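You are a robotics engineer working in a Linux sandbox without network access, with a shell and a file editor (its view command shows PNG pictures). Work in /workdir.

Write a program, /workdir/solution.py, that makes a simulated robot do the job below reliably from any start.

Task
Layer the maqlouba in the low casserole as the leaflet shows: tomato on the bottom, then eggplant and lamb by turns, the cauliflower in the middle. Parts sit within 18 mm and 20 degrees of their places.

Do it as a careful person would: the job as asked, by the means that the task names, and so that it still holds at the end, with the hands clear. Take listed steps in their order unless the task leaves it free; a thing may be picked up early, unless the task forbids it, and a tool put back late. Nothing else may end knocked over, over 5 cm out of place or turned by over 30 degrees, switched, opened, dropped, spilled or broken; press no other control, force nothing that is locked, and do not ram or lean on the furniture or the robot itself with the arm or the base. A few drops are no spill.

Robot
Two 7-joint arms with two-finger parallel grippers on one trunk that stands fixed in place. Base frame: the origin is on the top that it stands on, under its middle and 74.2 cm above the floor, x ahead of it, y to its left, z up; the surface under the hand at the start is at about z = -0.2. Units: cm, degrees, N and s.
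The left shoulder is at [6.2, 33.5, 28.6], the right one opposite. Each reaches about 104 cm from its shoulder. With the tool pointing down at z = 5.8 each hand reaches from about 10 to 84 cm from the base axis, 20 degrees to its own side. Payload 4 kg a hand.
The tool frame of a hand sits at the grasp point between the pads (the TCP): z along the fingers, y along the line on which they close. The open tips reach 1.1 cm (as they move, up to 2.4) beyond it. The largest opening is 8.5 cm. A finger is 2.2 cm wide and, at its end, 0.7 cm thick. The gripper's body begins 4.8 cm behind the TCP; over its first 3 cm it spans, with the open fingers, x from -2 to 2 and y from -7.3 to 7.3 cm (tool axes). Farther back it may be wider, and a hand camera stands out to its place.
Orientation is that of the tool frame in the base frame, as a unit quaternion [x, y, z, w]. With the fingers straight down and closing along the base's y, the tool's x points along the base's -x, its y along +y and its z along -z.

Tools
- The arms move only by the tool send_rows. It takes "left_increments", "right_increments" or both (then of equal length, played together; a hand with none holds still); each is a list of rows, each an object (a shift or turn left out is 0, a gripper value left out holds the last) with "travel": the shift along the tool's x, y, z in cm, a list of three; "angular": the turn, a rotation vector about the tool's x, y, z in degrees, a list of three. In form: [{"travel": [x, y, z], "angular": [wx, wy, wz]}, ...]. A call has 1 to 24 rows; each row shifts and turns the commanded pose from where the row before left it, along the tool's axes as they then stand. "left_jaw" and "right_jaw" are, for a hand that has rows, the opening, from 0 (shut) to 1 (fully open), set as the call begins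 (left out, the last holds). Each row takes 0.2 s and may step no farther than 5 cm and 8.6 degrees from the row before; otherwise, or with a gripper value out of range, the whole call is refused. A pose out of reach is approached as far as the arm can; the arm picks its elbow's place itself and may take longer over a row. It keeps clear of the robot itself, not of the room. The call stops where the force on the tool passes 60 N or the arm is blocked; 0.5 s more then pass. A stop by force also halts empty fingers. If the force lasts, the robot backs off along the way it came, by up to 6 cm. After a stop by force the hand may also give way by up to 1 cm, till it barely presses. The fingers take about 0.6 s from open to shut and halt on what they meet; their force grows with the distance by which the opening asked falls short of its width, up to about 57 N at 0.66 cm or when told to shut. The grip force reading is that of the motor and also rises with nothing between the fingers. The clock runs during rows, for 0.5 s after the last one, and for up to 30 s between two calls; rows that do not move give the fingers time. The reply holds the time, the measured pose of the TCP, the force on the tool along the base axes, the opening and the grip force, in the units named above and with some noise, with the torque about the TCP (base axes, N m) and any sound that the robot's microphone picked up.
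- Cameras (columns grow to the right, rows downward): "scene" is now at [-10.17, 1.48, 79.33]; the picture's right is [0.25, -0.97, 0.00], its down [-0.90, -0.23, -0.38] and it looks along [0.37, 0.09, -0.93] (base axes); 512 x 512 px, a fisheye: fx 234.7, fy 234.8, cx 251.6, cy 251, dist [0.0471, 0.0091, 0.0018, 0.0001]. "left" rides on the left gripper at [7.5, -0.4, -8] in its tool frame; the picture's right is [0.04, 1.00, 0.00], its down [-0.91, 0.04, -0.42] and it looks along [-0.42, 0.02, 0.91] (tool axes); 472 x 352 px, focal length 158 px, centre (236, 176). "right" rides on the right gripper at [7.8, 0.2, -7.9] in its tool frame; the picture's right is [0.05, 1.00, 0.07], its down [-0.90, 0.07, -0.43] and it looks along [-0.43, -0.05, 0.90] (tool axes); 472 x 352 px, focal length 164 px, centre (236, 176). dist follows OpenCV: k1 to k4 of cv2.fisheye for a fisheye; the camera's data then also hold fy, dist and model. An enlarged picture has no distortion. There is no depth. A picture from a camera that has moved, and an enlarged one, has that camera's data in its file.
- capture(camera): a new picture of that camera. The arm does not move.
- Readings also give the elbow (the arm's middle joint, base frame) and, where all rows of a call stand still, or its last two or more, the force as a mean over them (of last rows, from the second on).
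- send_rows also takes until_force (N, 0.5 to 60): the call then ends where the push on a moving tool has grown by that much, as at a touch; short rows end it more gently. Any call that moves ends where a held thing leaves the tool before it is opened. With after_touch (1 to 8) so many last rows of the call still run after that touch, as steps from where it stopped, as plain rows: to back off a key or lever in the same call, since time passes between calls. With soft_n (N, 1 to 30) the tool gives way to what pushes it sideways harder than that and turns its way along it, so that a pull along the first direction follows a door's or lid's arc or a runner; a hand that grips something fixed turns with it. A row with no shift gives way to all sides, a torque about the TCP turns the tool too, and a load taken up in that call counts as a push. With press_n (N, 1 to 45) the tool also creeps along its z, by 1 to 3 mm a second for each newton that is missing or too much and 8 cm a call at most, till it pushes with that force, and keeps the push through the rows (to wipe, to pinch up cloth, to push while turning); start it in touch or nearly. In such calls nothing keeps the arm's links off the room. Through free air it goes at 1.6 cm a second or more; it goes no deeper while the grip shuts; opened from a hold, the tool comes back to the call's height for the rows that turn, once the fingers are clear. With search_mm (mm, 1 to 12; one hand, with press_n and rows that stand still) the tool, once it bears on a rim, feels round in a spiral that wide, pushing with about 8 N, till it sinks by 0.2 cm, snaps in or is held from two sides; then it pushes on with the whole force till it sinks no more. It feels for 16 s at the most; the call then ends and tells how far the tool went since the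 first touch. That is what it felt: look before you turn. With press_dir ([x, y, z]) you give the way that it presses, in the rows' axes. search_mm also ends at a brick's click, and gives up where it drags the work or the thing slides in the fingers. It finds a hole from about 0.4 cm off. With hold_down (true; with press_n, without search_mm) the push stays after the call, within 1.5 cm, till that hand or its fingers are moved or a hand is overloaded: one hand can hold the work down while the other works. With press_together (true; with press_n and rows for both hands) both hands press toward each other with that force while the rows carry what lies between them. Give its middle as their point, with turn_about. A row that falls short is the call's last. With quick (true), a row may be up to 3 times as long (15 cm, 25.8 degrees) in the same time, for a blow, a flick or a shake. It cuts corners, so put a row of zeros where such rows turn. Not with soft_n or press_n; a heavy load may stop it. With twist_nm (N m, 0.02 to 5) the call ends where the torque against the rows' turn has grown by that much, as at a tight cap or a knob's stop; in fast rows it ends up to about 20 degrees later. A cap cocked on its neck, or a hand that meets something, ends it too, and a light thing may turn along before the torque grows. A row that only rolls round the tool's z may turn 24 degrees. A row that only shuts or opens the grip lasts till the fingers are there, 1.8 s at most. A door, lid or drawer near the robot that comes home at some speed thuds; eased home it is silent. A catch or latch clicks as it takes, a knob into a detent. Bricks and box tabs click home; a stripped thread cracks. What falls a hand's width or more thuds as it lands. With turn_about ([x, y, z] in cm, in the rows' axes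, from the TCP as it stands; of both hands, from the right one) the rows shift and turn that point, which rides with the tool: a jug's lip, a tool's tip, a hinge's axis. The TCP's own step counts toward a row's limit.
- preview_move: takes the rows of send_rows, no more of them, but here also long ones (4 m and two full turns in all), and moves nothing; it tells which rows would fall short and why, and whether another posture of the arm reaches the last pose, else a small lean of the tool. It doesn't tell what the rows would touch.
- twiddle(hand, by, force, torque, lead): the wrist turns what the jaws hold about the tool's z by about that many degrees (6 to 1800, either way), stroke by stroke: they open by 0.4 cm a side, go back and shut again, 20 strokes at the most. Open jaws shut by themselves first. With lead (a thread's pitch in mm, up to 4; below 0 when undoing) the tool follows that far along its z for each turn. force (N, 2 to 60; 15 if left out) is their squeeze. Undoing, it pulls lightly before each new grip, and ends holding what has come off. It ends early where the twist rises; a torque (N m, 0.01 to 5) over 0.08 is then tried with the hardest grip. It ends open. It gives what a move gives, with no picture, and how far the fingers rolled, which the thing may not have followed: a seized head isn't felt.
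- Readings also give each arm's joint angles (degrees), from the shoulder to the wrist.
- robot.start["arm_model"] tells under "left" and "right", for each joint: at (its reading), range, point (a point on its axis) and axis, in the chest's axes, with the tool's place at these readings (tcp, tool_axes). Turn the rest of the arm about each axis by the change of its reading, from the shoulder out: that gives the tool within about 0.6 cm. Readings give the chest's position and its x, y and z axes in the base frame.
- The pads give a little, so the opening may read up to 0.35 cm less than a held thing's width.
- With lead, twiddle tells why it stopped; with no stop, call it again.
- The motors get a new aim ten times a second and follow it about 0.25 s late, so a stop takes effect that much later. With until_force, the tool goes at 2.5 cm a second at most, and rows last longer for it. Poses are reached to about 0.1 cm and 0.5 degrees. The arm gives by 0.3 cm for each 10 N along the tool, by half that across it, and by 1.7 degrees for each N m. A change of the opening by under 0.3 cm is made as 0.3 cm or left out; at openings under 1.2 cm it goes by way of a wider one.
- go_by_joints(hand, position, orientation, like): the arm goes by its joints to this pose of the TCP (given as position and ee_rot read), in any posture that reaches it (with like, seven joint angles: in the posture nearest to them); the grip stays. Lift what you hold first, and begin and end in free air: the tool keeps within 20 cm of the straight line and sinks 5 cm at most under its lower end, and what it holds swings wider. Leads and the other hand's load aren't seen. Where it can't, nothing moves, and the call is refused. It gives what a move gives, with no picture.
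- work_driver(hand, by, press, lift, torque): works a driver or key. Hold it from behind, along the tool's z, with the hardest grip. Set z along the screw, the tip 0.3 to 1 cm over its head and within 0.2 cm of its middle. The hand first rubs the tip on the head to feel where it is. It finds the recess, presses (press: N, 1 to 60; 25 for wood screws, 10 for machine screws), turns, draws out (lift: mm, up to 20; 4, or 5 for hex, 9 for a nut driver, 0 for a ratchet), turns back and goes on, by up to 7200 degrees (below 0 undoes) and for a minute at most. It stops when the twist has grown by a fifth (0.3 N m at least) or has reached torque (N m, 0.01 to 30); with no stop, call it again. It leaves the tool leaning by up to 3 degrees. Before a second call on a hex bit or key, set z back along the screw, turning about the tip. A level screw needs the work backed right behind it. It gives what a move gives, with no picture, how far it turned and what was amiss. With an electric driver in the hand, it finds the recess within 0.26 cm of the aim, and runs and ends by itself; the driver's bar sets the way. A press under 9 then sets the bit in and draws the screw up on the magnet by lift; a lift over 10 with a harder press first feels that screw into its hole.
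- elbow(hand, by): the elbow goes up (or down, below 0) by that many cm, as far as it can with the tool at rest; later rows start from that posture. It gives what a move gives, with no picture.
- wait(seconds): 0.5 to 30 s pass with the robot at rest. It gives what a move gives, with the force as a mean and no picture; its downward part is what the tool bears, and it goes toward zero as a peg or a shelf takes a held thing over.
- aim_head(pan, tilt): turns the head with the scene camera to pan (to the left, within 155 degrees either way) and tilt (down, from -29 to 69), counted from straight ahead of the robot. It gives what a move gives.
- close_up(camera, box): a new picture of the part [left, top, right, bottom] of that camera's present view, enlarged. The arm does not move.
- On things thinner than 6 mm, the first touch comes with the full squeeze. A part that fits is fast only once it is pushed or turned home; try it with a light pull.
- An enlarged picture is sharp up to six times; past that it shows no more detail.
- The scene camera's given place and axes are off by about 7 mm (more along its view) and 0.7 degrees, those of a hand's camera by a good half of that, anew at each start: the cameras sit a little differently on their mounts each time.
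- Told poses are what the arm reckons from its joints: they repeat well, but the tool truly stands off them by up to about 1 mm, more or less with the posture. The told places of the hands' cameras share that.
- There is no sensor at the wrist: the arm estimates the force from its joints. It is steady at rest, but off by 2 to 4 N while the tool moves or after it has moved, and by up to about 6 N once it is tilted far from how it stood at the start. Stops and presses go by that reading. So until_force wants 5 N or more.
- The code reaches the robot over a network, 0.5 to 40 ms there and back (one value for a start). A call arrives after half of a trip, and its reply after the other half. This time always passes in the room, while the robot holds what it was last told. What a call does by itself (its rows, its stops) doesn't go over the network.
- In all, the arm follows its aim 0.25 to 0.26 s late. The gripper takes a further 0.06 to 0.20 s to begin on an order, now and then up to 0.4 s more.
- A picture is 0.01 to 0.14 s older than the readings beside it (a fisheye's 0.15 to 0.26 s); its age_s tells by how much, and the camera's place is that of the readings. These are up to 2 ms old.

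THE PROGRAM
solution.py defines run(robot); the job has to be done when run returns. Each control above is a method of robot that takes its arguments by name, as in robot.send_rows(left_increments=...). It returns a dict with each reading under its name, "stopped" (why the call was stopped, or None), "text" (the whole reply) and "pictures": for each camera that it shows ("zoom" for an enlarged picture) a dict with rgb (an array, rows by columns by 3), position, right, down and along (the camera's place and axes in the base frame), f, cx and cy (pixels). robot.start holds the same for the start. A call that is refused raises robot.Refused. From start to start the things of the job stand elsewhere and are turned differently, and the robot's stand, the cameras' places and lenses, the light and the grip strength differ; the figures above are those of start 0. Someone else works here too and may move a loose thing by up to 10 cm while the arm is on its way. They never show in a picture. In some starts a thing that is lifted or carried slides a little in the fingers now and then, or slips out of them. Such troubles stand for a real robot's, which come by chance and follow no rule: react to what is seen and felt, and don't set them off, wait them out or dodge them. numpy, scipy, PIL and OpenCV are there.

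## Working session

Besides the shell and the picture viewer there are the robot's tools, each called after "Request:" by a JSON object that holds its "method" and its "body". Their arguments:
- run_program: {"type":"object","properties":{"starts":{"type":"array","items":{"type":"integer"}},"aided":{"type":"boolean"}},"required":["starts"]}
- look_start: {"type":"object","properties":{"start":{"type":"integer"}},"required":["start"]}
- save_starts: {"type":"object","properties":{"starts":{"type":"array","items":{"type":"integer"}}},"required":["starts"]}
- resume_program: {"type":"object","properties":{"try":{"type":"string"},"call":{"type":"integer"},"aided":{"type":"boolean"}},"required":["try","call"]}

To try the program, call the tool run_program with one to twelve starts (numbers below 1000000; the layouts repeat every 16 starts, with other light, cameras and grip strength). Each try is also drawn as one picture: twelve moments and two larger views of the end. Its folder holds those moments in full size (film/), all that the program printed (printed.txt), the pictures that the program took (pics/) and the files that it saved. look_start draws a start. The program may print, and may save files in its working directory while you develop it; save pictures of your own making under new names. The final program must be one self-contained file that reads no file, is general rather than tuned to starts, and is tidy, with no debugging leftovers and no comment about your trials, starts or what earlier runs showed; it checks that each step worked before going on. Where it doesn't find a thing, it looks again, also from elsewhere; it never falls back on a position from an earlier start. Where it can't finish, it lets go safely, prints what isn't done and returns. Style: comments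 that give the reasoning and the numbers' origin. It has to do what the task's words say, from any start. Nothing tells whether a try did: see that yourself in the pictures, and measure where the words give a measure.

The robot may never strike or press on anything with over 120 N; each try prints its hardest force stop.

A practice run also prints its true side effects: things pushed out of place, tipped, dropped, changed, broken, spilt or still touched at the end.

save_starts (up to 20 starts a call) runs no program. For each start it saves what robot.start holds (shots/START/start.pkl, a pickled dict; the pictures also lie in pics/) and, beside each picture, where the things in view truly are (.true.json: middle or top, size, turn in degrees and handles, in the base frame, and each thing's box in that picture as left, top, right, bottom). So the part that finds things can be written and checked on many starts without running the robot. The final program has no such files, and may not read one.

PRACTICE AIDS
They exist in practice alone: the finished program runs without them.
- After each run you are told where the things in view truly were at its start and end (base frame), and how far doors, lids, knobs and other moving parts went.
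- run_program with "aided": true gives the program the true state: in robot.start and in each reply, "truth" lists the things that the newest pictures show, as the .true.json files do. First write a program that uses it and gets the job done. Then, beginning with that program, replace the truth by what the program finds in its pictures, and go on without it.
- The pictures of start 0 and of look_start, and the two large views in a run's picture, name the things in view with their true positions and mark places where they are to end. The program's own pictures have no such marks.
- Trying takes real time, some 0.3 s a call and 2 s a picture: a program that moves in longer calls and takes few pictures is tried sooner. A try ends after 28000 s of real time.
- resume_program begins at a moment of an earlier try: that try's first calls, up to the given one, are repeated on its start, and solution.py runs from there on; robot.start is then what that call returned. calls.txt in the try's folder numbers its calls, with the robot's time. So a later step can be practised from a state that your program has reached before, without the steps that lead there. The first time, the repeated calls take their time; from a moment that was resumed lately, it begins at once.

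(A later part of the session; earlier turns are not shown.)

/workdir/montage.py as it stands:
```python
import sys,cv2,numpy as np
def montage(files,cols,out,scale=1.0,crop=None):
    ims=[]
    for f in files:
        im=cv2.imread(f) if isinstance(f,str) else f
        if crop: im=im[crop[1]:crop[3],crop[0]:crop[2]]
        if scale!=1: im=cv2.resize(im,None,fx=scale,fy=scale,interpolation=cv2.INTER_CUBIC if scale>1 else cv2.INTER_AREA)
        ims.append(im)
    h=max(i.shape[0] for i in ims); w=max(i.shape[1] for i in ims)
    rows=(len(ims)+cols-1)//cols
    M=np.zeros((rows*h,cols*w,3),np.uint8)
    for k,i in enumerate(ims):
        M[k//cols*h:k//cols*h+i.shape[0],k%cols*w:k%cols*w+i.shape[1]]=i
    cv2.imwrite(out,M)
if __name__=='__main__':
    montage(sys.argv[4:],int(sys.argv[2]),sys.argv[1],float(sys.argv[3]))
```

View /workdir/v/a.png

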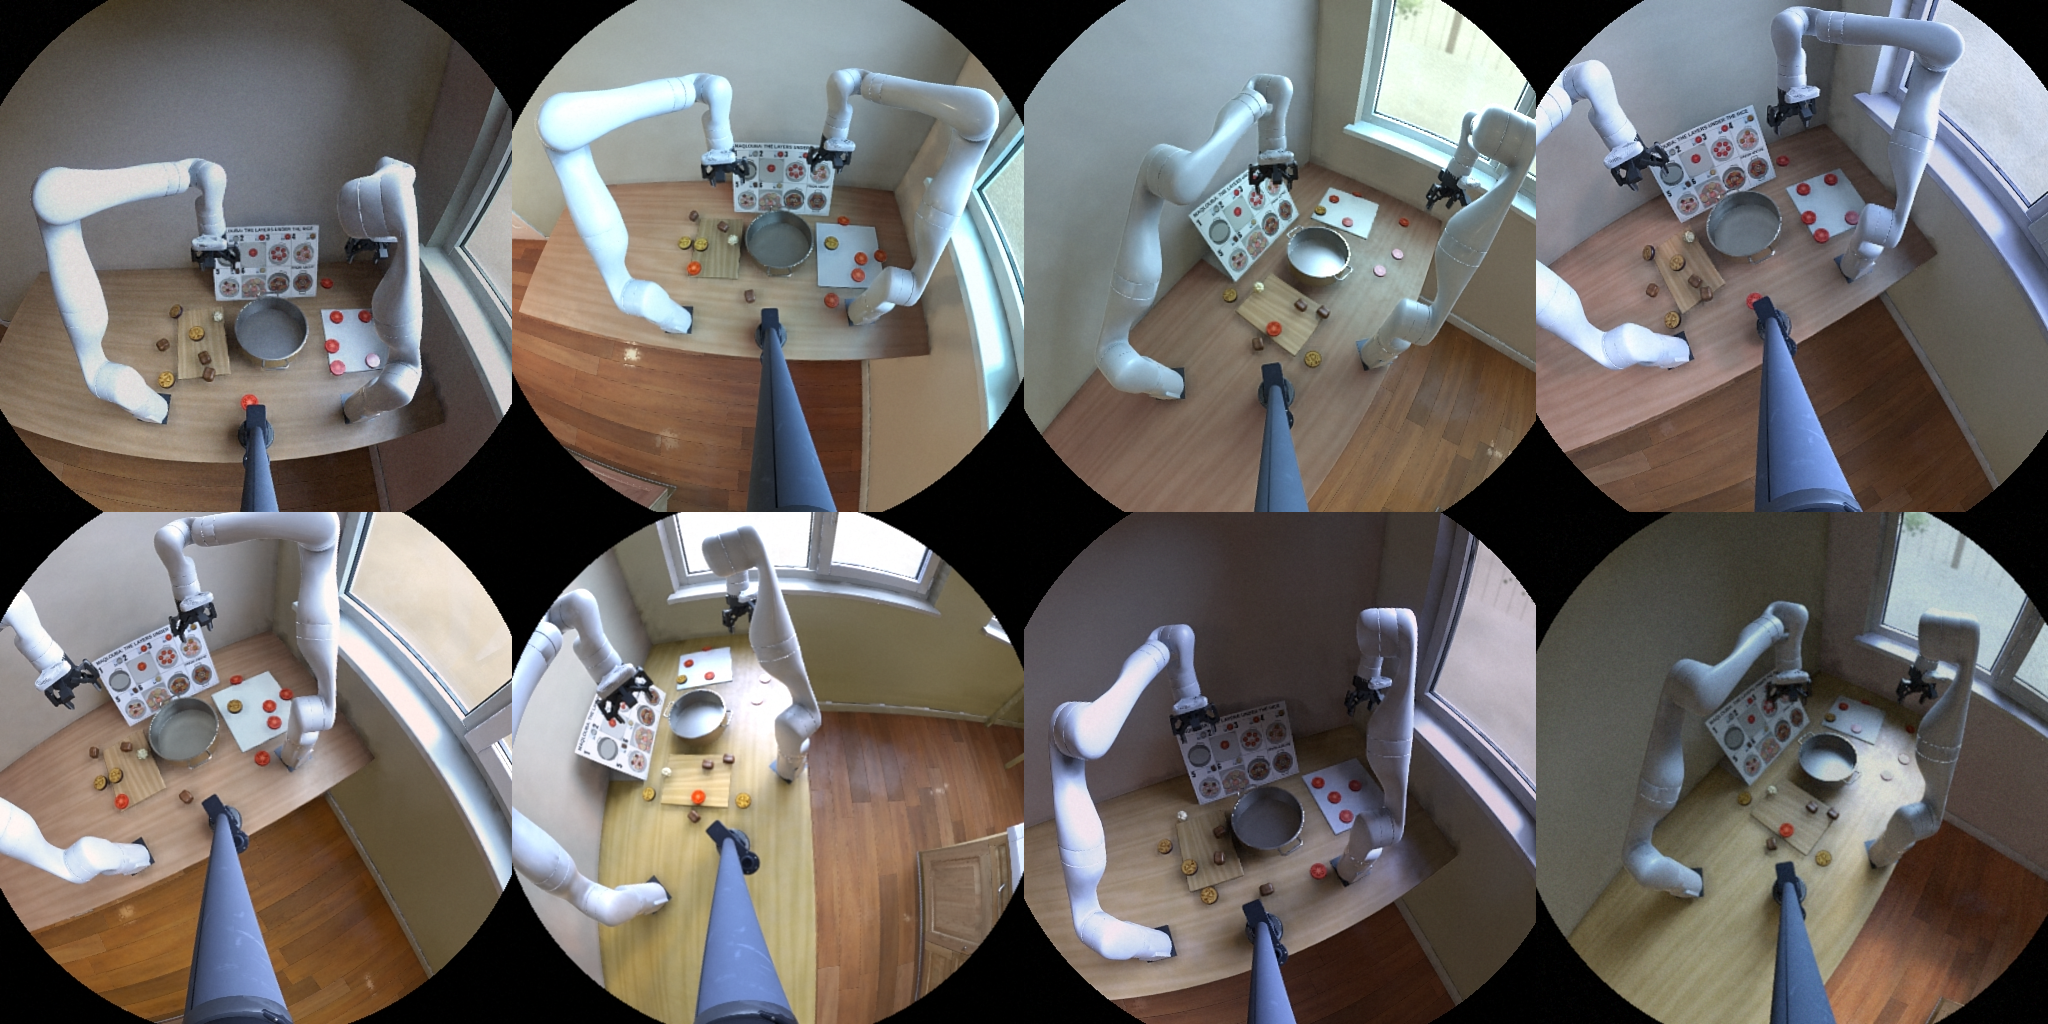

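```bash
mkdir -p /workdir/dev; cd /workdir; cat > dev/base.py <<'E'
import numpy as np, cv2, pickle, json, time
from scipy.spatial.transform import Rotation as Rot
def proj(c,P):
    d=np.asarray(P,float)-np.asarray(c['position']); x,y,z=d@np.asarray(c['right']),d@np.asarray(c['down']),d@np.asarray(c['along'])
    if c.get('model')=='fisheye':
        r=np.hypot(x,y)+1e-9; t=np.arctan2(r,z); k=c['dist']; td=t*(1+k[0]*t**2+k[1]*t**4+k[2]*t**6+k[3]*t**8)
        return np.stack([c['cx']+c['f']*td*x/r,c['cy']+c['fy']*td*y/r],-1)
    return np.stack([c['cx']+c['f']*x/z,c['cy']+c['f']*y/z],-1)
def rodr(v): return cv2.Rodrigues(np.asarray(v,float))[0]
class Kin:
    def __init__(s,start,h):
        m=start['arm_model'][h]; A=np.array(start['chest axes']).T; o=np.array(start['chest position'])
        s.at=np.array(m['at']); s.rng=np.array(m['range']); s.pt=np.array(m['point'])@A.T+o; s.ax=np.array(m['axis'])@A.T
        s.ax/=np.linalg.norm(s.ax,axis=1)[:,None]
        s.tcp=A@m['tcp']+o; s.R=A@np.array(m['tool_axes']).T
    def fk(s,q):
        R=np.eye(3); t=np.zeros(3); P=[];X=[]
        for i in range(7):
            P.append(R@s.pt[i]+t); X.append(R@s.ax[i])
            Ri=rodr(s.ax[i]*np.radians(q[i]-s.at[i])); t=t+R@(s.pt[i]-Ri@s.pt[i]); R=R@Ri
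        return R@s.tcp+t,R@s.R,np.array(P),np.array(X)
    def ik(s,p,R):
        w=p-31*R[:,2]; best=None
        for q5 in (0,90,-90):
          for q6 in (70,-70):
           for q7 in (0,120,-120):
            q=np.array([-np.degrees(np.arctan2(w[1]-s.pt[0][1],w[0]-s.pt[0][0])),30,0,90,q5,q6,q7],float)
            for it in range(60):
                pp,RR,P,X=s.fk(q); e=np.r_[p-pp,20*Rot.from_matrix(R@RR.T).as_rotvec()]
                if np.linalg.norm(e)<1e-2: break
                J=np.r_[np.cross(X,pp-P).T,20*X.T]; J[:,2]=0
                dq=np.degrees(J.T@np.linalg.solve(J@J.T+1*np.eye(6),e)); dq*=min(1,25/np.abs(dq).max())
                q=np.clip(q+dq,s.rng[:,0],s.rng[:,1])
            if np.linalg.norm(e)<1e-2: return q
        return None
def down(yaw,lean=0):
    "tool x along yaw"
    a=np.radians(yaw); x=np.array([np.cos(a),np.sin(a),0]); z=np.array([0,0,-1.]); return np.c_[x,np.cross(z,x),z]@rodr([0,np.radians(lean),0])
class Bot:
    def __init__(s,robot):
        s.r=robot; s.s=robot.start; s.k={h:Kin(robot.start,h) for h in('left','right')}
    def call(s,n,**k):
        r=getattr(s.r,n)(**k)
        if 'left_position' in r: s.s=r
        if r['stopped']: print('STOPPED',n,r['stopped'])
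        return r
    def pose(s,h): return np.array(s.s[h+'_position']),Rot.from_quat(s.s[h+'_ee_rot']).as_matrix()
    def rows(s,h,p,R,step=4.5):
        p0,R0=s.pose(h); R=R0 if R is None else R; w=Rot.from_matrix(R0.T@R).as_rotvec(); d=np.asarray(p)-p0
        n=int(max(np.linalg.norm(d)/step,np.degrees(np.linalg.norm(w))/8))+1
        return [{'travel':((R0@rodr(w*i/n)).T@d/n).tolist(),'angular':np.degrees(w/n).tolist()} for i in range(n)]
    def move(s,h,p,R=None,step=4.5,**k):
        rows=s.rows(h,p,R,step)
        for i in range(0,len(rows),24): r=s.call('send_rows',**{h+'_increments':rows[i:i+24]},**k)
        return r
    def jaw(s,h,w,n=1): return s.call('send_rows',**{h+'_increments':[{}]*n,h+'_jaw':float(np.clip(w/8.5,0,1))})
    def go(s,h,p,R):
        q=s.k[h].ik(np.array(p,float),R)
        k={} if q is None else {'like':q.tolist()}
        r=s.call('go_by_joints',hand=h,position=[float(v) for v in p],orientation=Rot.from_matrix(R).as_quat().tolist(),**k)
        print('go',h,np.round(p,1),None if q is None else q.round(),r[h+'_joint angles'],r[h+'_position'],r['time'])
        return r
    def st(s,h,tag=''):
        r=s.s; print(tag,r['time'],r[h+'_position'],'F',r[h+'_wrist_force'],'w',r[h+'_gripper_width'],r[h+'_finger_force'],r[h+'_joint angles'])
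E
cat dev/base.py - > solution.py <<'E'
def run(robot):
    b=Bot(robot)
    t=time.time()
    r=b.go('right',[35,-35,25],down(0)); print(r['text'])
    r=b.call('preview_move',right_increments=[{'travel':[10,0,0]},{'travel':[60,0,0]}]); print(r['text'],r.keys())
    r=b.call('preview_move',right_increments=[{'travel':[10,0,0]}]); print(r['text'],r.keys())
    r=b.call('preview_move',right_increments=[{'travel':[-20,0,24]}]); print(r['text'],r.keys())
    for i in range(3):
        b.call('send_rows',right_increments=[{'travel':[3,0,0]}]*3); b.st('right')
        b.call('send_rows',right_increments=[{'travel':[-3,0,0]}]*3); b.st('right')
    for i in range(4):
        b.call('send_rows',right_increments=[{'travel':[4,0,0]}]*1); b.st('right')
    b.call('wait',seconds=1); b.st('right')
    b.move('right',[35,-35,25],down(0))
    b.call('aim_head',pan=20,tilt=45)
    c=b.call('capture',camera='scene')['pictures']['scene']
    p=np.array([30,5,42.]); 
    v=c['position']-(p+[0,7,0]); v/=np.linalg.norm(v)
    z=np.array([0,-1.,0]); z-=v*(z@v); z/=np.linalg.norm(z)
    out=[]
    for R in (np.c_[v,np.cross(z,v),z],np.c_[np.cross(v,z),v,z],np.c_[-v,np.cross(z,-v),z]):
        b.go('left',p,R)
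        for w in (8.5,6.5,4.5,0) if len(out)!=4 else (6.5,):
            b.jaw('left',w); b.call('wait',seconds=1)
            u,vv=proj(c,p-7*z)
            r=b.call('close_up',camera='scene',box=[int(u-55),int(vv-55),int(u+55),int(vv+55)])
            out.append((r['pictures']['zoom'],b.pose('left'),b.s['left_gripper_width'])); print(r.keys())
    pickle.dump(out,open('hand.pkl','wb'))
    print(time.time()-t)
E
```

```text
(no output)
```

Request:
{"method": "run_program", "body": {"starts": [0], "aided": true}}

```text
start 0: the program ran to its end; ended at 82 s after 48 calls; force stops 0; side effects: none; picture: runs/006_start0/film.png
truly, at the start (base frame, cm): low casserole middle [34.5, -5.5, 4.0], turned -87.0 degrees; tomato slice middle [59.4, -31.8, 0.4], turned -49.0 degrees; tomato slice middle [21.8, -42.0, 1.5], turned 49.0 degrees; tomato slice middle [40.8, -44.1, 1.5], turned -97.0 degrees; tomato slice middle [10.0, 2.0, 0.4], turned -76.0 degrees; tomato slice middle [28.9, -27.7, 1.5], turned 124.0 degrees; tomato slice middle [41.2, -32.0, 1.5], turned 76.0 degrees; tomato slice middle [20.5, -28.2, 1.5], turned -12.0 degrees; eggplant slice middle [16.3, 30.4, 0.5], turned 168.0 degrees; lamb chunk middle [18.8, 15.4, 2.6], turned -10.0 degrees; eggplant slice middle [34.3, 21.8, 1.8], turned -114.0 degrees; lamb chunk middle [24.5, 17.6, 2.6], turned -149.0 degrees; eggplant slice middle [43.8, 31.8, 1.7], turned -156.0 degrees; lamb chunk middle [29.2, 34.1, 1.4], turned -47.0 degrees; cauliflower floret middle [41.8, 14.8, 2.7], turned 30.0 degrees; leaflet middle [61.4, -4.2, 13.0], turned -87.0 degrees
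truly, at the end (base frame, cm): low casserole middle [34.5, -5.5, 4.0], turned -87.0 degrees; tomato slice middle [59.4, -31.8, 0.4], turned -49.0 degrees; tomato slice middle [21.8, -42.0, 1.5], turned 49.0 degrees; tomato slice middle [40.8, -44.1, 1.5], turned -97.0 degrees; tomato slice middle [10.0, 2.0, 0.4], turned -76.0 degrees; tomato slice middle [28.9, -27.7, 1.5], turned 124.0 degrees; tomato slice middle [41.2, -32.0, 1.5], turned 76.0 degrees; tomato slice middle [20.5, -28.2, 1.5], turned -12.0 degrees; eggplant slice middle [16.3, 30.4, 0.5], turned 168.0 degrees; lamb chunk middle [18.8, 15.4, 2.6], turned -10.0 degrees; eggplant slice middle [34.3, 21.8, 1.8], turned -114.0 degrees; lamb chunk middle [24.5, 17.6, 2.6], turned -149.0 degrees; eggplant slice middle [43.8, 31.8, 1.7], turned -156.0 degrees; lamb chunk middle [29.2, 34.1, 1.4], turned -47.0 degrees; cauliflower floret middle [41.8, 14.8, 2.7], turned 30.0 degrees; white cutting board middle [32.0, -38.5, 0.3], turned -91.0 degrees
'stopped', 'text', 'right hand would fall short', 'truth', 'pictures'])
 8.5 [44.03, -35.03, 24.93] F [-2.1, -1.3, 0.4] w 8.53 0.1 [-10.4, 14.1, -9.2, 101.7, 2.7, 64.8, 0.5]
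 9.7 [34.99, -35.05, 24.95] F [0.6, 0.5, 0.0] w 8.53 0.1 [-12.6, 2.1, -8.8, 115.9, 0.6, 62.1, 3.6]
 10.9 [44.02, -34.98, 24.98] F [-0.8, 1.2, 0.0] w 8.53 0.1 [-10.1, 14.0, -8.9, 101.7, 2.6, 64.9, 0.5]
 12.0 [34.96, -34.98, 24.98] F [0.1, -1.2, 0.1] w 8.53 0.1 [-12.2, 1.9, -8.5, 116.0, 0.5, 62.0, 3.6]
 13.1 [44.05, -34.99, 24.92] F [-0.9, -0.8, 0.9] w 8.53 0.0 [-9.8, 14.0, -8.5, 101.7, 2.5, 64.8, 0.7]
 14.4 [34.95, -35.0, 24.98] F [0.2, -0.5, -0.3] w 8.53 0.1 [-11.9, 2.0, -8.1, 115.9, 0.5, 62.1, 3.6]
 15.1 [39.06, -34.97, 25.02] F [-0.4, 0.0, 1.1] w 8.53 0.0 [-10.8, 7.6, -8.3, 109.7, 1.4, 63.1, 2.1]
 16.0 [43.07, -34.98, 25.05] F [1.4, -0.3, 0.8] w 8.53 0.0 [-9.8, 12.6, -8.2, 103.4, 2.2, 64.4, 1.0]
 16.7 [47.06, -35.02, 24.97] F [-1.0, 0.0, 0.7] w 8.53 0.1 [-8.8, 17.7, -7.9, 96.5, 2.8, 66.3, 0.2]
 17.5 [51.05, -34.95, 24.96] F [-1.2, -1.9, 0.1] w 8.53 0.0 [-7.9, 22.6, -7.6, 89.3, 3.2, 68.5, -0.3]
 19.0 [51.0, -34.97, 25.0] F [-1.1, -2.3, 0.0] w 8.53 0.0 [-8.0, 22.3, -7.6, 89.5, 3.1, 68.2, -0.2]
go left [30.  5. 42.] [  -7.    2.    0.  140.  -85.   85. -174.] [-3.3, 2.1, 4.1, 140.4, -85.0, 85.4, -174.1] [30.0, 4.98, 42.04] 38.8
dict_keys(['stopped', 'text', '4.46 times; it has an f, cx and cy of its own', 'truth', 'pictures'])
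dict_keys(['stopped', 'text', '4.46 times; it has an f, cx and cy of its own', 'truth', 'pictures'])
dict_keys(['stopped', 'text', '4.46 times; it has an f, cx and cy of its own', 'truth', 'pictures'])
dict_keys(['stopped', 'text', '4.46 times; it has an f, cx and cy of its own', 'truth', 'pictures'])
go left [30.  5. 42.] [ -7.   2.   0. 140. -85.  85.  96.] [-4.2, 2.4, 3.3, 140.7, -85.3, 85.5, 96.4] [30.02, 5.0, 41.98] 63.4
dict_keys(['stopped', 'text', '4.46 times; it has an f, cx and cy of its own', 'truth', 'pictures'])
go left [30.  5. 42.] [ -7.   2.   0. 141. -85.  85.   6.] [-4.1, 2.5, 3.4, 140.5, -85.1, 85.6, 6.5] [29.99, 5.01, 41.99] 71.5
dict_keys(['stopped', 'text', '4.46 times; it has an f, cx and cy of its own', 'truth', 'pictures'])
dict_keys(['stopped', 'text', '4.46 times; it has an f, cx and cy of its own', 'truth', 'pictures'])
dict_keys(['stopped', 'text', '4.46 times; it has an f, cx and cy of its own', 'truth', 'pictures'])
dict_keys(['stopped', 'text', '4.46 times; it has an f, cx and cy of its own', 'truth', 'pictures'])
52.34728264808655
```

```bash
cd /workdir; grep -v '^left_\|^chest' runs/006_start0/printed.txt | head -20; ls runs/006_start0; cat > dev/hand.py <<'E'
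import sys; sys.path.insert(0,'dev'); sys.path.insert(0,'.')
from base import *; from montage import *
import glob
out=pickle.load(open(glob.glob('runs/006_start0/**/hand.pkl',recursive=True)[0],'rb'))
ims=[]
for i in (5,6,7,8,1,4):
    c,(p,R),w=out[i]
    S=25; a=(np.arange(24*S)/S-12); b=(np.arange(24*S)/S-20)
    A,B=np.meshgrid(a,b); ax=R[:,0] if i==4 else R[:,1]
    off=R[:,0]*7.5*(i==1)
    uv=proj(c,p+off+A[...,None]*ax+B[...,None]*R[:,2]).astype(np.float32)
    im=cv2.remap(c['rgb'][...,::-1].copy(),uv[...,0],uv[...,1],1)
    for k in range(0,24,2):
        cv2.line(im,(k*S,0),(k*S,999),(0,0,255) if k==12 else (0,160,0),1); cv2.line(im,(0,k*S),(999,k*S),(0,0,255) if k==20 else (0,160,0),1)
    cv2.putText(im,str(w),(10,30),0,1,(0,0,255),2); ims.append(im)
montage(ims,3,'v/a.png')
E
python3 dev/hand.py
```

```text
go right [ 35 -35  25] [ -4.   2.   0. 116.   0.  62.   4.] [-12.9, 2.1, -9.2, 115.8, 0.6, 62.3, 3.5] [35.03, -34.98, 25.0] 7.3
time: 7.3
right_position: [35.03, -34.98, 25.0]
right_ee_rot: [1.0, 0.001, -0.001, 0.002]
right_wrist_force: [0.5, 1.1, -1.1]
right_wrist_torque: [-0.17, 0.12, -0.02]
right_gripper_width: 8.53
right_finger_force: 0.1
right_joint angles: [-12.9, 2.1, -9.2, 115.8, 0.6, 62.3, 3.5]
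right_elbow: [7.3, -33.9, 70.6]
head pan, tilt: [14.3, 67.9]
right hand would fall short: row 2 (row 2: joint 4 at its end (1 is at the shoulder); short by 30.7 cm and 0.0 degrees; no clear posture reaches the last pose from here) dict_keys(['stopped', 'text', 'right hand would fall short', 'truth', 'pictures'])
every row is in reach dict_keys(['stopped', 'text', 'every row is in reach', 'truth', 'pictures'])
right hand would fall short: row 1 (row 1: joint 4 at its end (1 is at the shoulder); short by 15.1 cm and 0.0 degrees; no clear posture reaches the last pose from here; it does with the tool turned by [0.0, 30.0, 0.0] degrees about the base axes) dict_keys(['stopped', 'text', 'right hand would fall short', 'truth', 'pictures'])
 8.5 [44.03, -35.03, 24.93] F [-2.1, -1.3, 0.4] w 8.53 0.1 [-10.4, 14.1, -9.2, 101.7, 2.7, 64.8, 0.5]
 9.7 [34.99, -35.05, 24.95] F [0.6, 0.5, 0.0] w 8.53 0.1 [-12.6, 2.1, -8.8, 115.9, 0.6, 62.1, 3.6]
 10.9 [44.02, -34.98, 24.98] F [-0.8, 1.2, 0.0] w 8.53 0.1 [-10.1, 14.0, -8.9, 101.7, 2.6, 64.9, 0.5]
 12.0 [34.96, -34.98, 24.98] F [0.1, -1.2, 0.1] w 8.53 0.1 [-12.2, 1.9, -8.5, 116.0, 0.5, 62.0, 3.6]
 13.1 [44.05, -34.99, 24.92] F [-0.9, -0.8, 0.9] w 8.53 0.0 [-9.8, 14.0, -8.5, 101.7, 2.5, 64.8, 0.7]
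 14.4 [34.95, -35.0, 24.98] F [0.2, -0.5, -0.3] w 8.53 0.1 [-11.9, 2.0, -8.1, 115.9, 0.5, 62.1, 3.6]
calls.txt
film
film.png
hand.pkl
pics
printed.txt
solution.py
```

View /workdir/v/a.png

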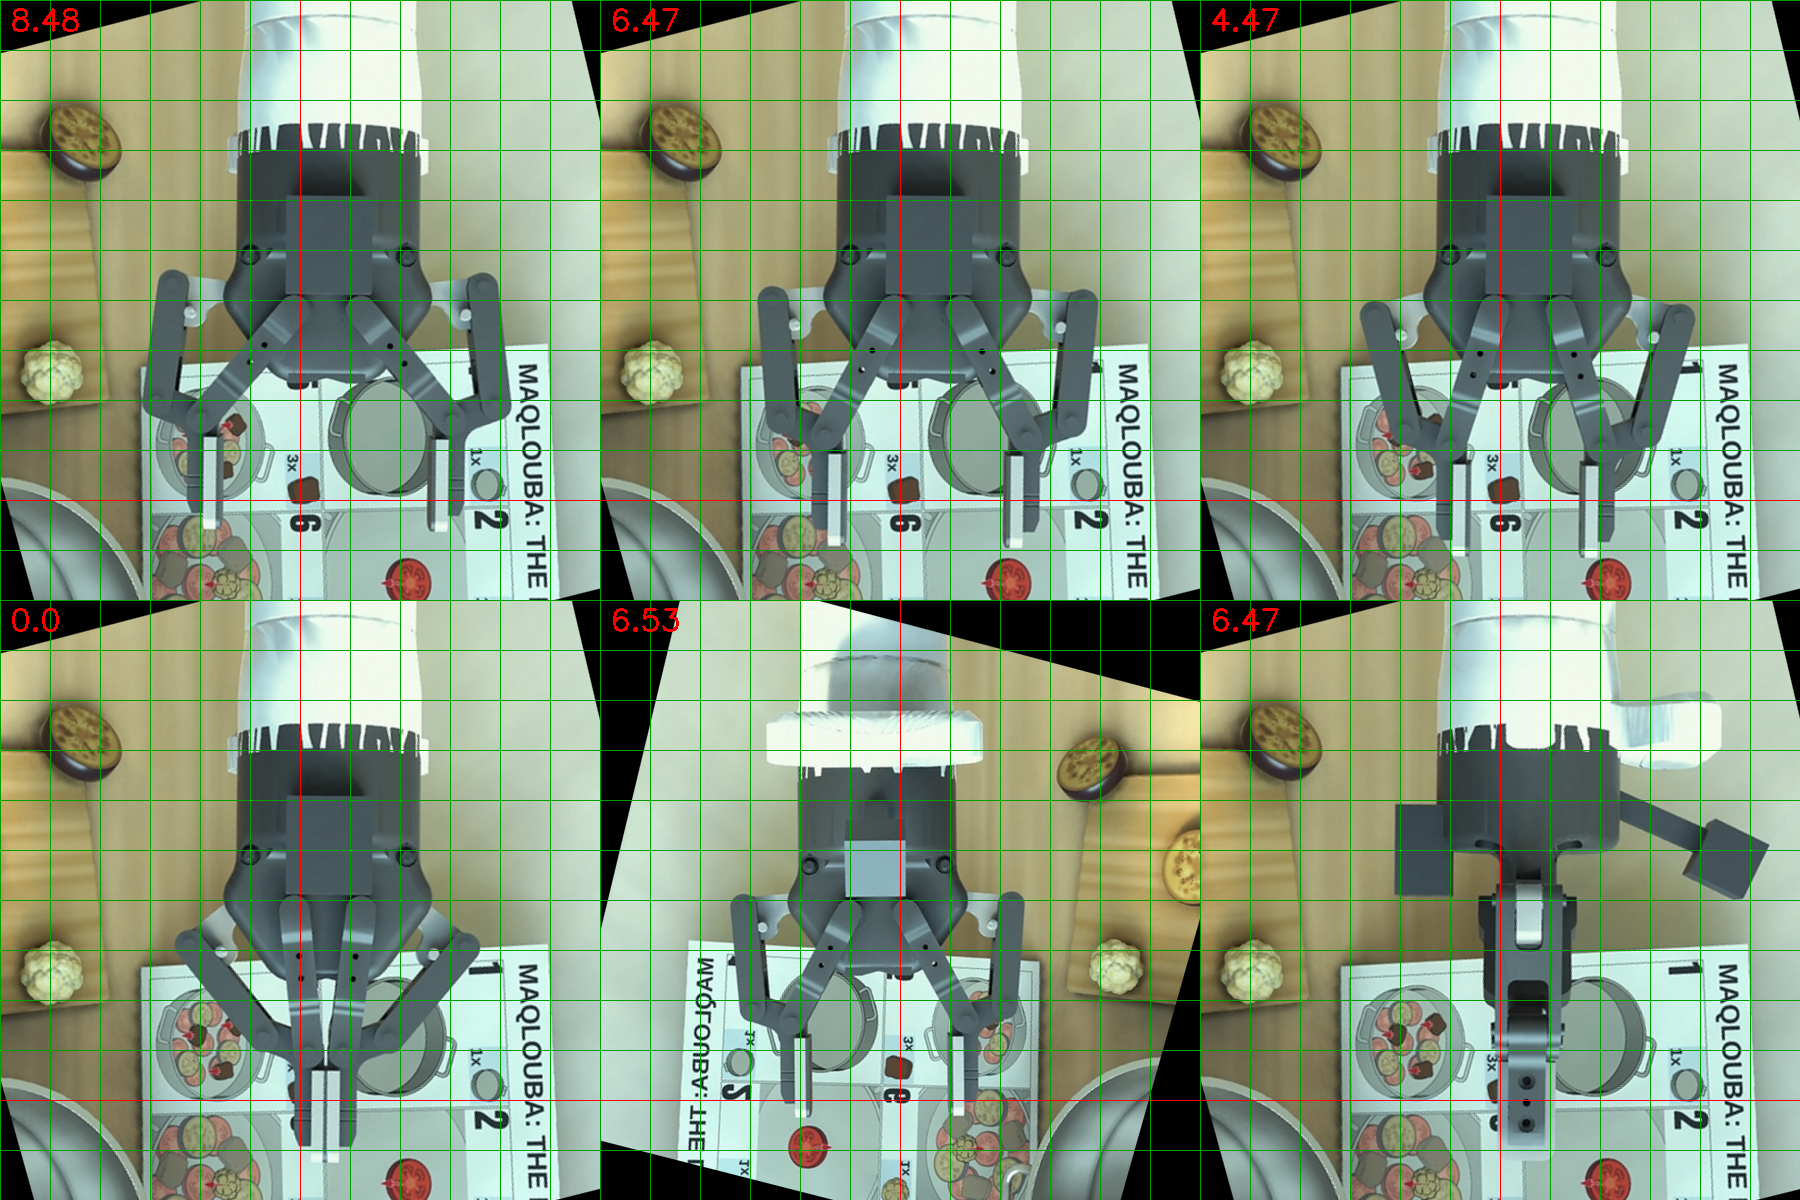

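```bash
cd /workdir; cat dev/base.py - > solution.py <<'E'
def tip(w): return 1.1-4.38+np.sqrt(5.7**2-(w/2-0.6)**2)
def run(robot):
    b=Bot(robot); T=robot.start['truth']
    def near(x,y): return min(T,key=lambda t:np.hypot(t['centre'][0]-x,t['centre'][1]-y))
    for h,xy,yaw,sq in (('right',(41.2,-32),0,[-.3,0,.3,.6,.9]),('right',(40.8,-44),0,[-.2,.1]),('left',(34.3,21.8),0,[-.1,.2]),('left',(29.2,34.1),43,[-.3,0,.3,.6]),('left',(41.8,14.8),-90,[-.3,0,.3,.6])):
        t=near(*xy); c=np.array(t['centre']); d=t['size'][0]; R=down(yaw)
        print('==',t)
        if abs(b.s[h+'_joint angles'][6])>120: b.go(h,[c[0],c[1],20],R)
        b.move(h,[c[0],c[1],14],R,**{h+'_jaw':1})
        b.call('capture',camera=h)
        z=t['foot_top_z'][0]
        b.move(h,[c[0],c[1],z+tip(d+1.2)+0.8],R,**{h+'_jaw':(d+1.2)/8.5}); b.st(h,'above')
        b.move(h,[c[0],c[1],z+tip(d+1.2)-0.8],R,step=0.15,until_force=6); b.st(h,'touch %.2f'%(z+tip(d+1.2)))
        b.call('wait',seconds=.5); b.st(h,'rest')
        b.move(h,[c[0],c[1],z+tip(d)+(0.25 if t['size'][2]<2 else .8)],R); b.st(h,'up %.2f'%(z+tip(d)+.25))
        for s in sq:
            b.jaw(h,d-s); b.st(h,'ask %.2f'%(d-s))
        b.move(h,[c[0],c[1],12],R); b.st(h,'lift')
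        b.call('capture',camera=h)
        b.move(h,[c[0],c[1],z+tip(d)+(0.35 if t['size'][2]<2 else .9)],R); b.st(h,'down')
        b.jaw(h,d+1)
        b.move(h,[c[0],c[1],12],R)
        cam=b.call('capture',camera=h)['pictures'][h]; u,v=proj(cam,c)
        b.call('close_up',camera=h,box=[int(u-45),int(v-45),int(u+45),int(v+45)])
E
```

```text
(no output)
```

Request:
{"method": "run_program", "body": {"starts": [0], "aided": true}}

```text
start 0: the program ran to its end; ended at 96 s after 84 calls; force stops 0; side effects: none; picture: runs/007_start0/film.png
truly, at the start (base frame, cm): low casserole middle [34.5, -5.5, 4.0], turned -87.0 degrees; tomato slice middle [59.4, -31.8, 0.4], turned -49.0 degrees; tomato slice middle [21.8, -42.0, 1.5], turned 49.0 degrees; tomato slice middle [40.8, -44.1, 1.5], turned -97.0 degrees; tomato slice middle [10.0, 2.0, 0.4], turned -76.0 degrees; tomato slice middle [28.9, -27.7, 1.5], turned 124.0 degrees; tomato slice middle [41.2, -32.0, 1.5], turned 76.0 degrees; tomato slice middle [20.5, -28.2, 1.5], turned -12.0 degrees; eggplant slice middle [16.3, 30.4, 0.5], turned 168.0 degrees; lamb chunk middle [18.8, 15.4, 2.6], turned -10.0 degrees; eggplant slice middle [34.3, 21.8, 1.8], turned -114.0 degrees; lamb chunk middle [24.5, 17.6, 2.6], turned -149.0 degrees; eggplant slice middle [43.8, 31.8, 1.7], turned -156.0 degrees; lamb chunk middle [29.2, 34.1, 1.4], turned -47.0 degrees; cauliflower floret middle [41.8, 14.8, 2.7], turned 30.0 degrees; leaflet middle [61.4, -4.2, 13.0], turned -87.0 degrees
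truly, at the end (base frame, cm): low casserole middle [34.5, -5.5, 4.0], turned -87.0 degrees; tomato slice middle [59.4, -31.8, 0.4], turned -49.0 degrees; tomato slice middle [21.8, -42.0, 1.5], turned 49.0 degrees; tomato slice middle [40.8, -44.2, 1.5], turned -98.0 degrees; tomato slice middle [10.0, 2.0, 0.4], turned -76.0 degrees; tomato slice middle [28.9, -27.7, 1.5], turned 124.0 degrees; tomato slice middle [41.3, -32.1, 1.5], turned 76.0 degrees; tomato slice middle [20.5, -28.2, 1.5], turned -12.0 degrees; eggplant slice middle [16.3, 30.4, 0.5], turned 168.0 degrees; lamb chunk middle [18.8, 15.4, 2.6], turned -10.0 degrees; eggplant slice middle [34.4, 21.8, 1.8], turned -114.0 degrees; lamb chunk middle [24.5, 17.6, 2.6], turned -149.0 degrees; eggplant slice middle [43.5, 34.4, 0.5], turned -143.0 degrees; lamb chunk middle [29.3, 34.0, 1.4], turned -46.0 degrees; cauliflower floret middle [41.8, 14.8, 2.7], turned 30.0 degrees; white cutting board middle [32.0, -38.5, 0.3], turned -91.0 degrees
pose now lies on the row's line, as far along as the tool got
touch 1.67 67.6 [29.25, 34.05, 1.61] F [0.2, 0.7, -0.5] w 6.11 0.2 [-40.6, 48.0, -54.8, 144.7, 86.0, 37.4, -131.0]
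rest 68.6 [29.22, 34.06, 1.61] F [0.3, 0.2, -1.0] w 6.11 0.0 [-40.7, 48.3, -55.4, 145.2, 87.4, 38.1, -132.7]
up 2.16 69.3 [29.17, 34.17, 2.75] F [-0.2, 1.0, -1.7] w 6.11 0.2 [-42.5, 46.0, -57.2, 144.4, 81.4, 37.7, -127.0]
ask 5.20 70.4 [29.17, 34.18, 2.73] F [-0.2, 1.1, -1.7] w 5.25 0.0 [-42.5, 46.0, -57.2, 144.4, 81.4, 37.7, -127.0]
ask 4.90 71.6 [29.17, 34.18, 2.73] F [-0.1, 1.0, -1.6] w 4.91 0.1 [-42.5, 46.0, -57.2, 144.4, 81.4, 37.7, -127.0]
ask 4.60 72.9 [29.16, 34.19, 2.72] F [0.3, 1.1, -1.3] w 4.81 1.7 [-42.4, 46.1, -57.2, 144.3, 81.2, 37.7, -126.8]
ask 4.30 74.0 [29.15, 34.15, 2.71] F [-0.5, 0.4, -0.2] w 4.52 10.9 [-42.3, 46.1, -57.1, 144.3, 81.2, 37.8, -126.8]
lift 75.1 [29.14, 34.13, 12.06] F [-0.1, 0.2, -0.2] w 4.52 10.6 [-61.6, 35.7, -83.2, 138.1, 50.0, 49.5, -100.6]
down 76.4 [29.27, 33.97, 2.77] F [-0.8, -0.3, -1.1] w 4.52 10.6 [-40.4, 43.6, -53.5, 144.6, 81.4, 33.9, -126.6]
== {'name': 'cauliflower floret', 'centre': [41.8, 14.8, 2.7], 'size': [4.3, 4.3, 3.3], 'yaw': 30.0, 'tilt': 0, 'foot_top_z': [1.0, 4.4]}
above 83.6 [41.79, 14.75, 3.76] F [-1.8, -1.1, -1.0] w 5.51 0.1 [-16.5, 73.0, -82.2, 113.2, 77.1, 76.3, -4.0]
STOPPED send_rows stopped in row 9 (left hand): the force on the tool changed by as much as was asked; the commanded pose now lies on the row's line, as far along as the tool got
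touch 3.00 85.9 [41.84, 14.75, 3.03] F [-0.4, -0.6, -1.0] w 5.51 0.2 [-16.4, 73.5, -81.3, 113.4, 78.0, 75.6, -4.2]
rest 87.0 [41.86, 14.76, 3.03] F [-0.2, -0.6, -1.2] w 5.51 0.8 [-16.4, 73.5, -81.3, 113.3, 78.0, 75.6, -4.2]
up 3.46 87.7 [41.73, 14.8, 3.95] F [-1.6, 0.1, -0.8] w 5.51 0.1 [-16.7, 72.5, -82.1, 113.4, 76.8, 75.9, -4.0]
ask 4.60 88.6 [41.74, 14.79, 3.95] F [-0.8, 1.3, 0.4] w 4.63 0.2 [-16.2, 72.4, -81.9, 113.0, 76.5, 76.3, -3.9]
ask 4.30 89.8 [41.74, 14.79, 3.95] F [-0.7, 1.4, 0.4] w 4.32 0.1 [-16.2, 72.4, -81.9, 113.1, 76.5, 76.3, -3.9]
ask 4.00 91.0 [41.74, 14.79, 3.99] F [-0.6, 1.3, 1.1] w 4.03 8.1 [-16.3, 72.3, -81.9, 113.0, 76.4, 76.3, -3.9]
ask 3.70 92.0 [41.75, 14.79, 4.03] F [-0.6, 1.3, 0.9] w 4.0 13.0 [-16.3, 72.3, -82.0, 113.0, 76.4, 76.3, -3.9]
lift 92.9 [41.7, 14.89, 12.04] F [-0.8, -0.5, -0.8] w 4.0 12.9 [-18.6, 65.2, -90.1, 109.7, 66.7, 81.7, 0.6]
down 93.8 [41.84, 14.78, 4.01] F [-0.5, -0.2, 1.1] w 4.0 12.9 [-16.5, 72.4, -82.0, 112.9, 76.4, 76.2, -3.5]
```

```bash
cd /workdir; d=$(ls -d runs/*|tail -1); cat $d/printed.txt | sed 's/ \[[^]]*\]$//'; python3 montage.py v/a.png 5 0.8 $(ls $d/pics/*.png | grep -v 000_)
```

```text
== {'name': 'tomato slice', 'centre': [41.2, -32.0, 1.5], 'size': [5.5, 5.5, 1.2], 'yaw': 76.0, 'tilt': 0, 'foot_top_z': [0.9, 2.1]}
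go right [ 41.2 -32.   20. ] [  1.  14.   0. 113.   0.  54.  -1.] [0.9, 13.6, -0.8, 112.6, 0.3, 53.9, -1.9] [41.19, -31.95, 19.99] 7.6
above 9.6 [41.34, -31.92, 3.33] F [0.0, 0.2, 0.7] w 6.71 0.1
STOPPED send_rows stopped in row 10 (right hand): the force on the tool changed by as much as was asked; the commanded pose now lies on the row's line, as far along as the tool got
touch 2.61 12.2 [41.28, -31.98, 2.57] F [-0.6, 0.7, 0.7] w 6.71 0.1
rest 13.2 [41.28, -31.98, 2.58] F [-0.6, 0.6, 0.4] w 6.71 0.1
up 3.15 13.9 [41.22, -32.0, 3.13] F [-0.6, 0.0, 0.3] w 6.71 0.1
ask 5.80 15.0 [41.14, -32.03, 3.14] F [-1.0, -0.7, -0.4] w 5.85 0.1
ask 5.50 16.2 [41.14, -32.03, 3.13] F [-1.0, -0.7, -0.4] w 5.51 0.1
ask 5.20 17.4 [41.14, -32.02, 3.2] F [-1.2, -0.3, 1.3] w 5.15 1.9
ask 4.90 18.4 [41.14, -32.03, 3.23] F [-1.7, -0.2, 3.0] w 4.97 3.2
ask 4.60 19.3 [41.16, -32.04, 3.26] F [-1.6, -0.3, 3.5] w 4.63 5.0
lift 20.4 [41.2, -31.96, 11.87] F [0.7, 1.0, -1.1] w 4.63 4.4
down 21.3 [41.29, -32.08, 3.24] F [0.0, -0.4, 2.6] w 4.63 5.4
== {'name': 'tomato slice', 'centre': [40.8, -44.1, 1.5], 'size': [5.5, 5.5, 1.2], 'yaw': -97.0, 'tilt': 0, 'foot_top_z': [0.9, 2.1]}
above 27.2 [40.81, -44.22, 3.48] F [0.0, -1.6, -0.9] w 6.71 0.1
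STOPPED send_rows stopped in row 10 (right hand): the force on the tool changed by as much as was asked; the commanded pose now lies on the row's line, as far along as the tool got
touch 2.61 29.6 [40.79, -44.05, 2.55] F [-0.5, -1.5, 0.8] w 6.71 0.3
rest 30.6 [40.79, -44.05, 2.55] F [-0.7, -1.2, 0.5] w 6.71 0.8
up 3.15 31.4 [40.86, -44.16, 3.1] F [0.5, -0.4, 0.1] w 6.71 0.0
ask 5.70 32.3 [40.84, -44.16, 3.09] F [-0.9, -1.0, -0.2] w 5.72 0.1
ask 5.40 33.5 [40.84, -44.16, 3.09] F [-0.9, -0.9, -0.1] w 5.43 0.9
lift 34.6 [40.73, -44.07, 12.06] F [-1.0, -0.1, -1.3] w 5.41 1.0
down 35.5 [40.83, -44.13, 3.18] F [-1.2, -0.9, 0.6] w 5.43 0.1
== {'name': 'eggplant slice', 'centre': [34.3, 21.8, 1.8], 'size': [5.9, 5.9, 1.5], 'yaw': -114.0, 'tilt': 0, 'foot_top_z': [1.0, 2.6]}
go left [34.3 21.8 20. ] [ 21.   8.   0. 120.   0.  52. -21.] [22.0, 7.6, 0.6, 120.4, -0.1, 51.9, -21.3] [34.27, 21.76, 20.02] 46.3
above 48.4 [34.26, 21.75, 3.37] F [-1.6, 1.2, 0.7] w 7.12 0.0
STOPPED send_rows stopped in row 9 (left hand): the force on the tool changed by as much as was asked; the commanded pose now lies on the row's line, as far along as the tool got
touch 2.60 50.8 [34.29, 21.76, 2.62] F [0.1, -0.2, 0.9] w 7.12 0.6
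rest 51.8 [34.29, 21.76, 2.62] F [0.2, 0.0, 0.3] w 7.12 0.1
up 3.16 52.5 [34.23, 21.79, 3.14] F [-0.7, -0.4, -0.7] w 7.12 0.1
ask 6.00 53.6 [34.25, 21.8, 3.11] F [0.6, 1.1, 0.1] w 6.03 0.0
ask 5.70 54.8 [34.23, 21.81, 3.21] F [-0.5, -0.4, -0.3] w 5.67 0.1
STOPPED send_rows stopped in row 1 (left hand): the held thing left the tool; the commanded pose is now the measured one
lift 55.4 [34.3, 21.76, 6.67] F [-0.1, 0.3, -1.4] w 5.8 4.2
down 56.2 [34.25, 21.79, 3.29] F [-1.7, 1.4, 2.4] w 5.8 4.3
== {'name': 'lamb chunk', 'centre': [29.2, 34.1, 1.4], 'size': [4.9, 3.9, 3.2], 'yaw': -47.0, 'tilt': 0, 'foot_top_z': [-0.2, 3.0]}
above 65.2 [29.16, 34.09, 2.52] F [0.3, 0.4, -0.2] w 6.11 0.0
STOPPED send_rows stopped in row 9 (left hand): the force on the tool changed by as much as was asked; the commanded pose now lies on the row's line, as far along as the tool got
touch 1.67 67.6 [29.25, 34.05, 1.61] F [0.2, 0.7, -0.5] w 6.11 0.2
rest 68.6 [29.22, 34.06, 1.61] F [0.3, 0.2, -1.0] w 6.11 0.0
up 2.16 69.3 [29.17, 34.17, 2.75] F [-0.2, 1.0, -1.7] w 6.11 0.2
ask 5.20 70.4 [29.17, 34.18, 2.73] F [-0.2, 1.1, -1.7] w 5.25 0.0
ask 4.90 71.6 [29.17, 34.18, 2.73] F [-0.1, 1.0, -1.6] w 4.91 0.1
ask 4.60 72.9 [29.16, 34.19, 2.72] F [0.3, 1.1, -1.3] w 4.81 1.7
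ask 4.30 74.0 [29.15, 34.15, 2.71] F [-0.5, 0.4, -0.2] w 4.52 10.9
lift 75.1 [29.14, 34.13, 12.06] F [-0.1, 0.2, -0.2] w 4.52 10.6
down 76.4 [29.27, 33.97, 2.77] F [-0.8, -0.3, -1.1] w 4.52 10.6
== {'name': 'cauliflower floret', 'centre': [41.8, 14.8, 2.7], 'size': [4.3, 4.3, 3.3], 'yaw': 30.0, 'tilt': 0, 'foot_top_z': [1.0, 4.4]}
above 83.6 [41.79, 14.75, 3.76] F [-1.8, -1.1, -1.0] w 5.51 0.1
STOPPED send_rows stopped in row 9 (left hand): the force on the tool changed by as much as was asked; the commanded pose now lies on the row's line, as far along as the tool got
touch 3.00 85.9 [41.84, 14.75, 3.03] F [-0.4, -0.6, -1.0] w 5.51 0.2
rest 87.0 [41.86, 14.76, 3.03] F [-0.2, -0.6, -1.2] w 5.51 0.8
up 3.46 87.7 [41.73, 14.8, 3.95] F [-1.6, 0.1, -0.8] w 5.51 0.1
ask 4.60 88.6 [41.74, 14.79, 3.95] F [-0.8, 1.3, 0.4] w 4.63 0.2
ask 4.30 89.8 [41.74, 14.79, 3.95] F [-0.7, 1.4, 0.4] w 4.32 0.1
ask 4.00 91.0 [41.74, 14.79, 3.99] F [-0.6, 1.3, 1.1] w 4.03 8.1
ask 3.70 92.0 [41.75, 14.79, 4.03] F [-0.6, 1.3, 0.9] w 4.0 13.0
lift 92.9 [41.7, 14.89, 12.04] F [-0.8, -0.5, -0.8] w 4.0 12.9
down 93.8 [41.84, 14.78, 4.01] F [-0.5, -0.2, 1.1] w 4.0 12.9
```

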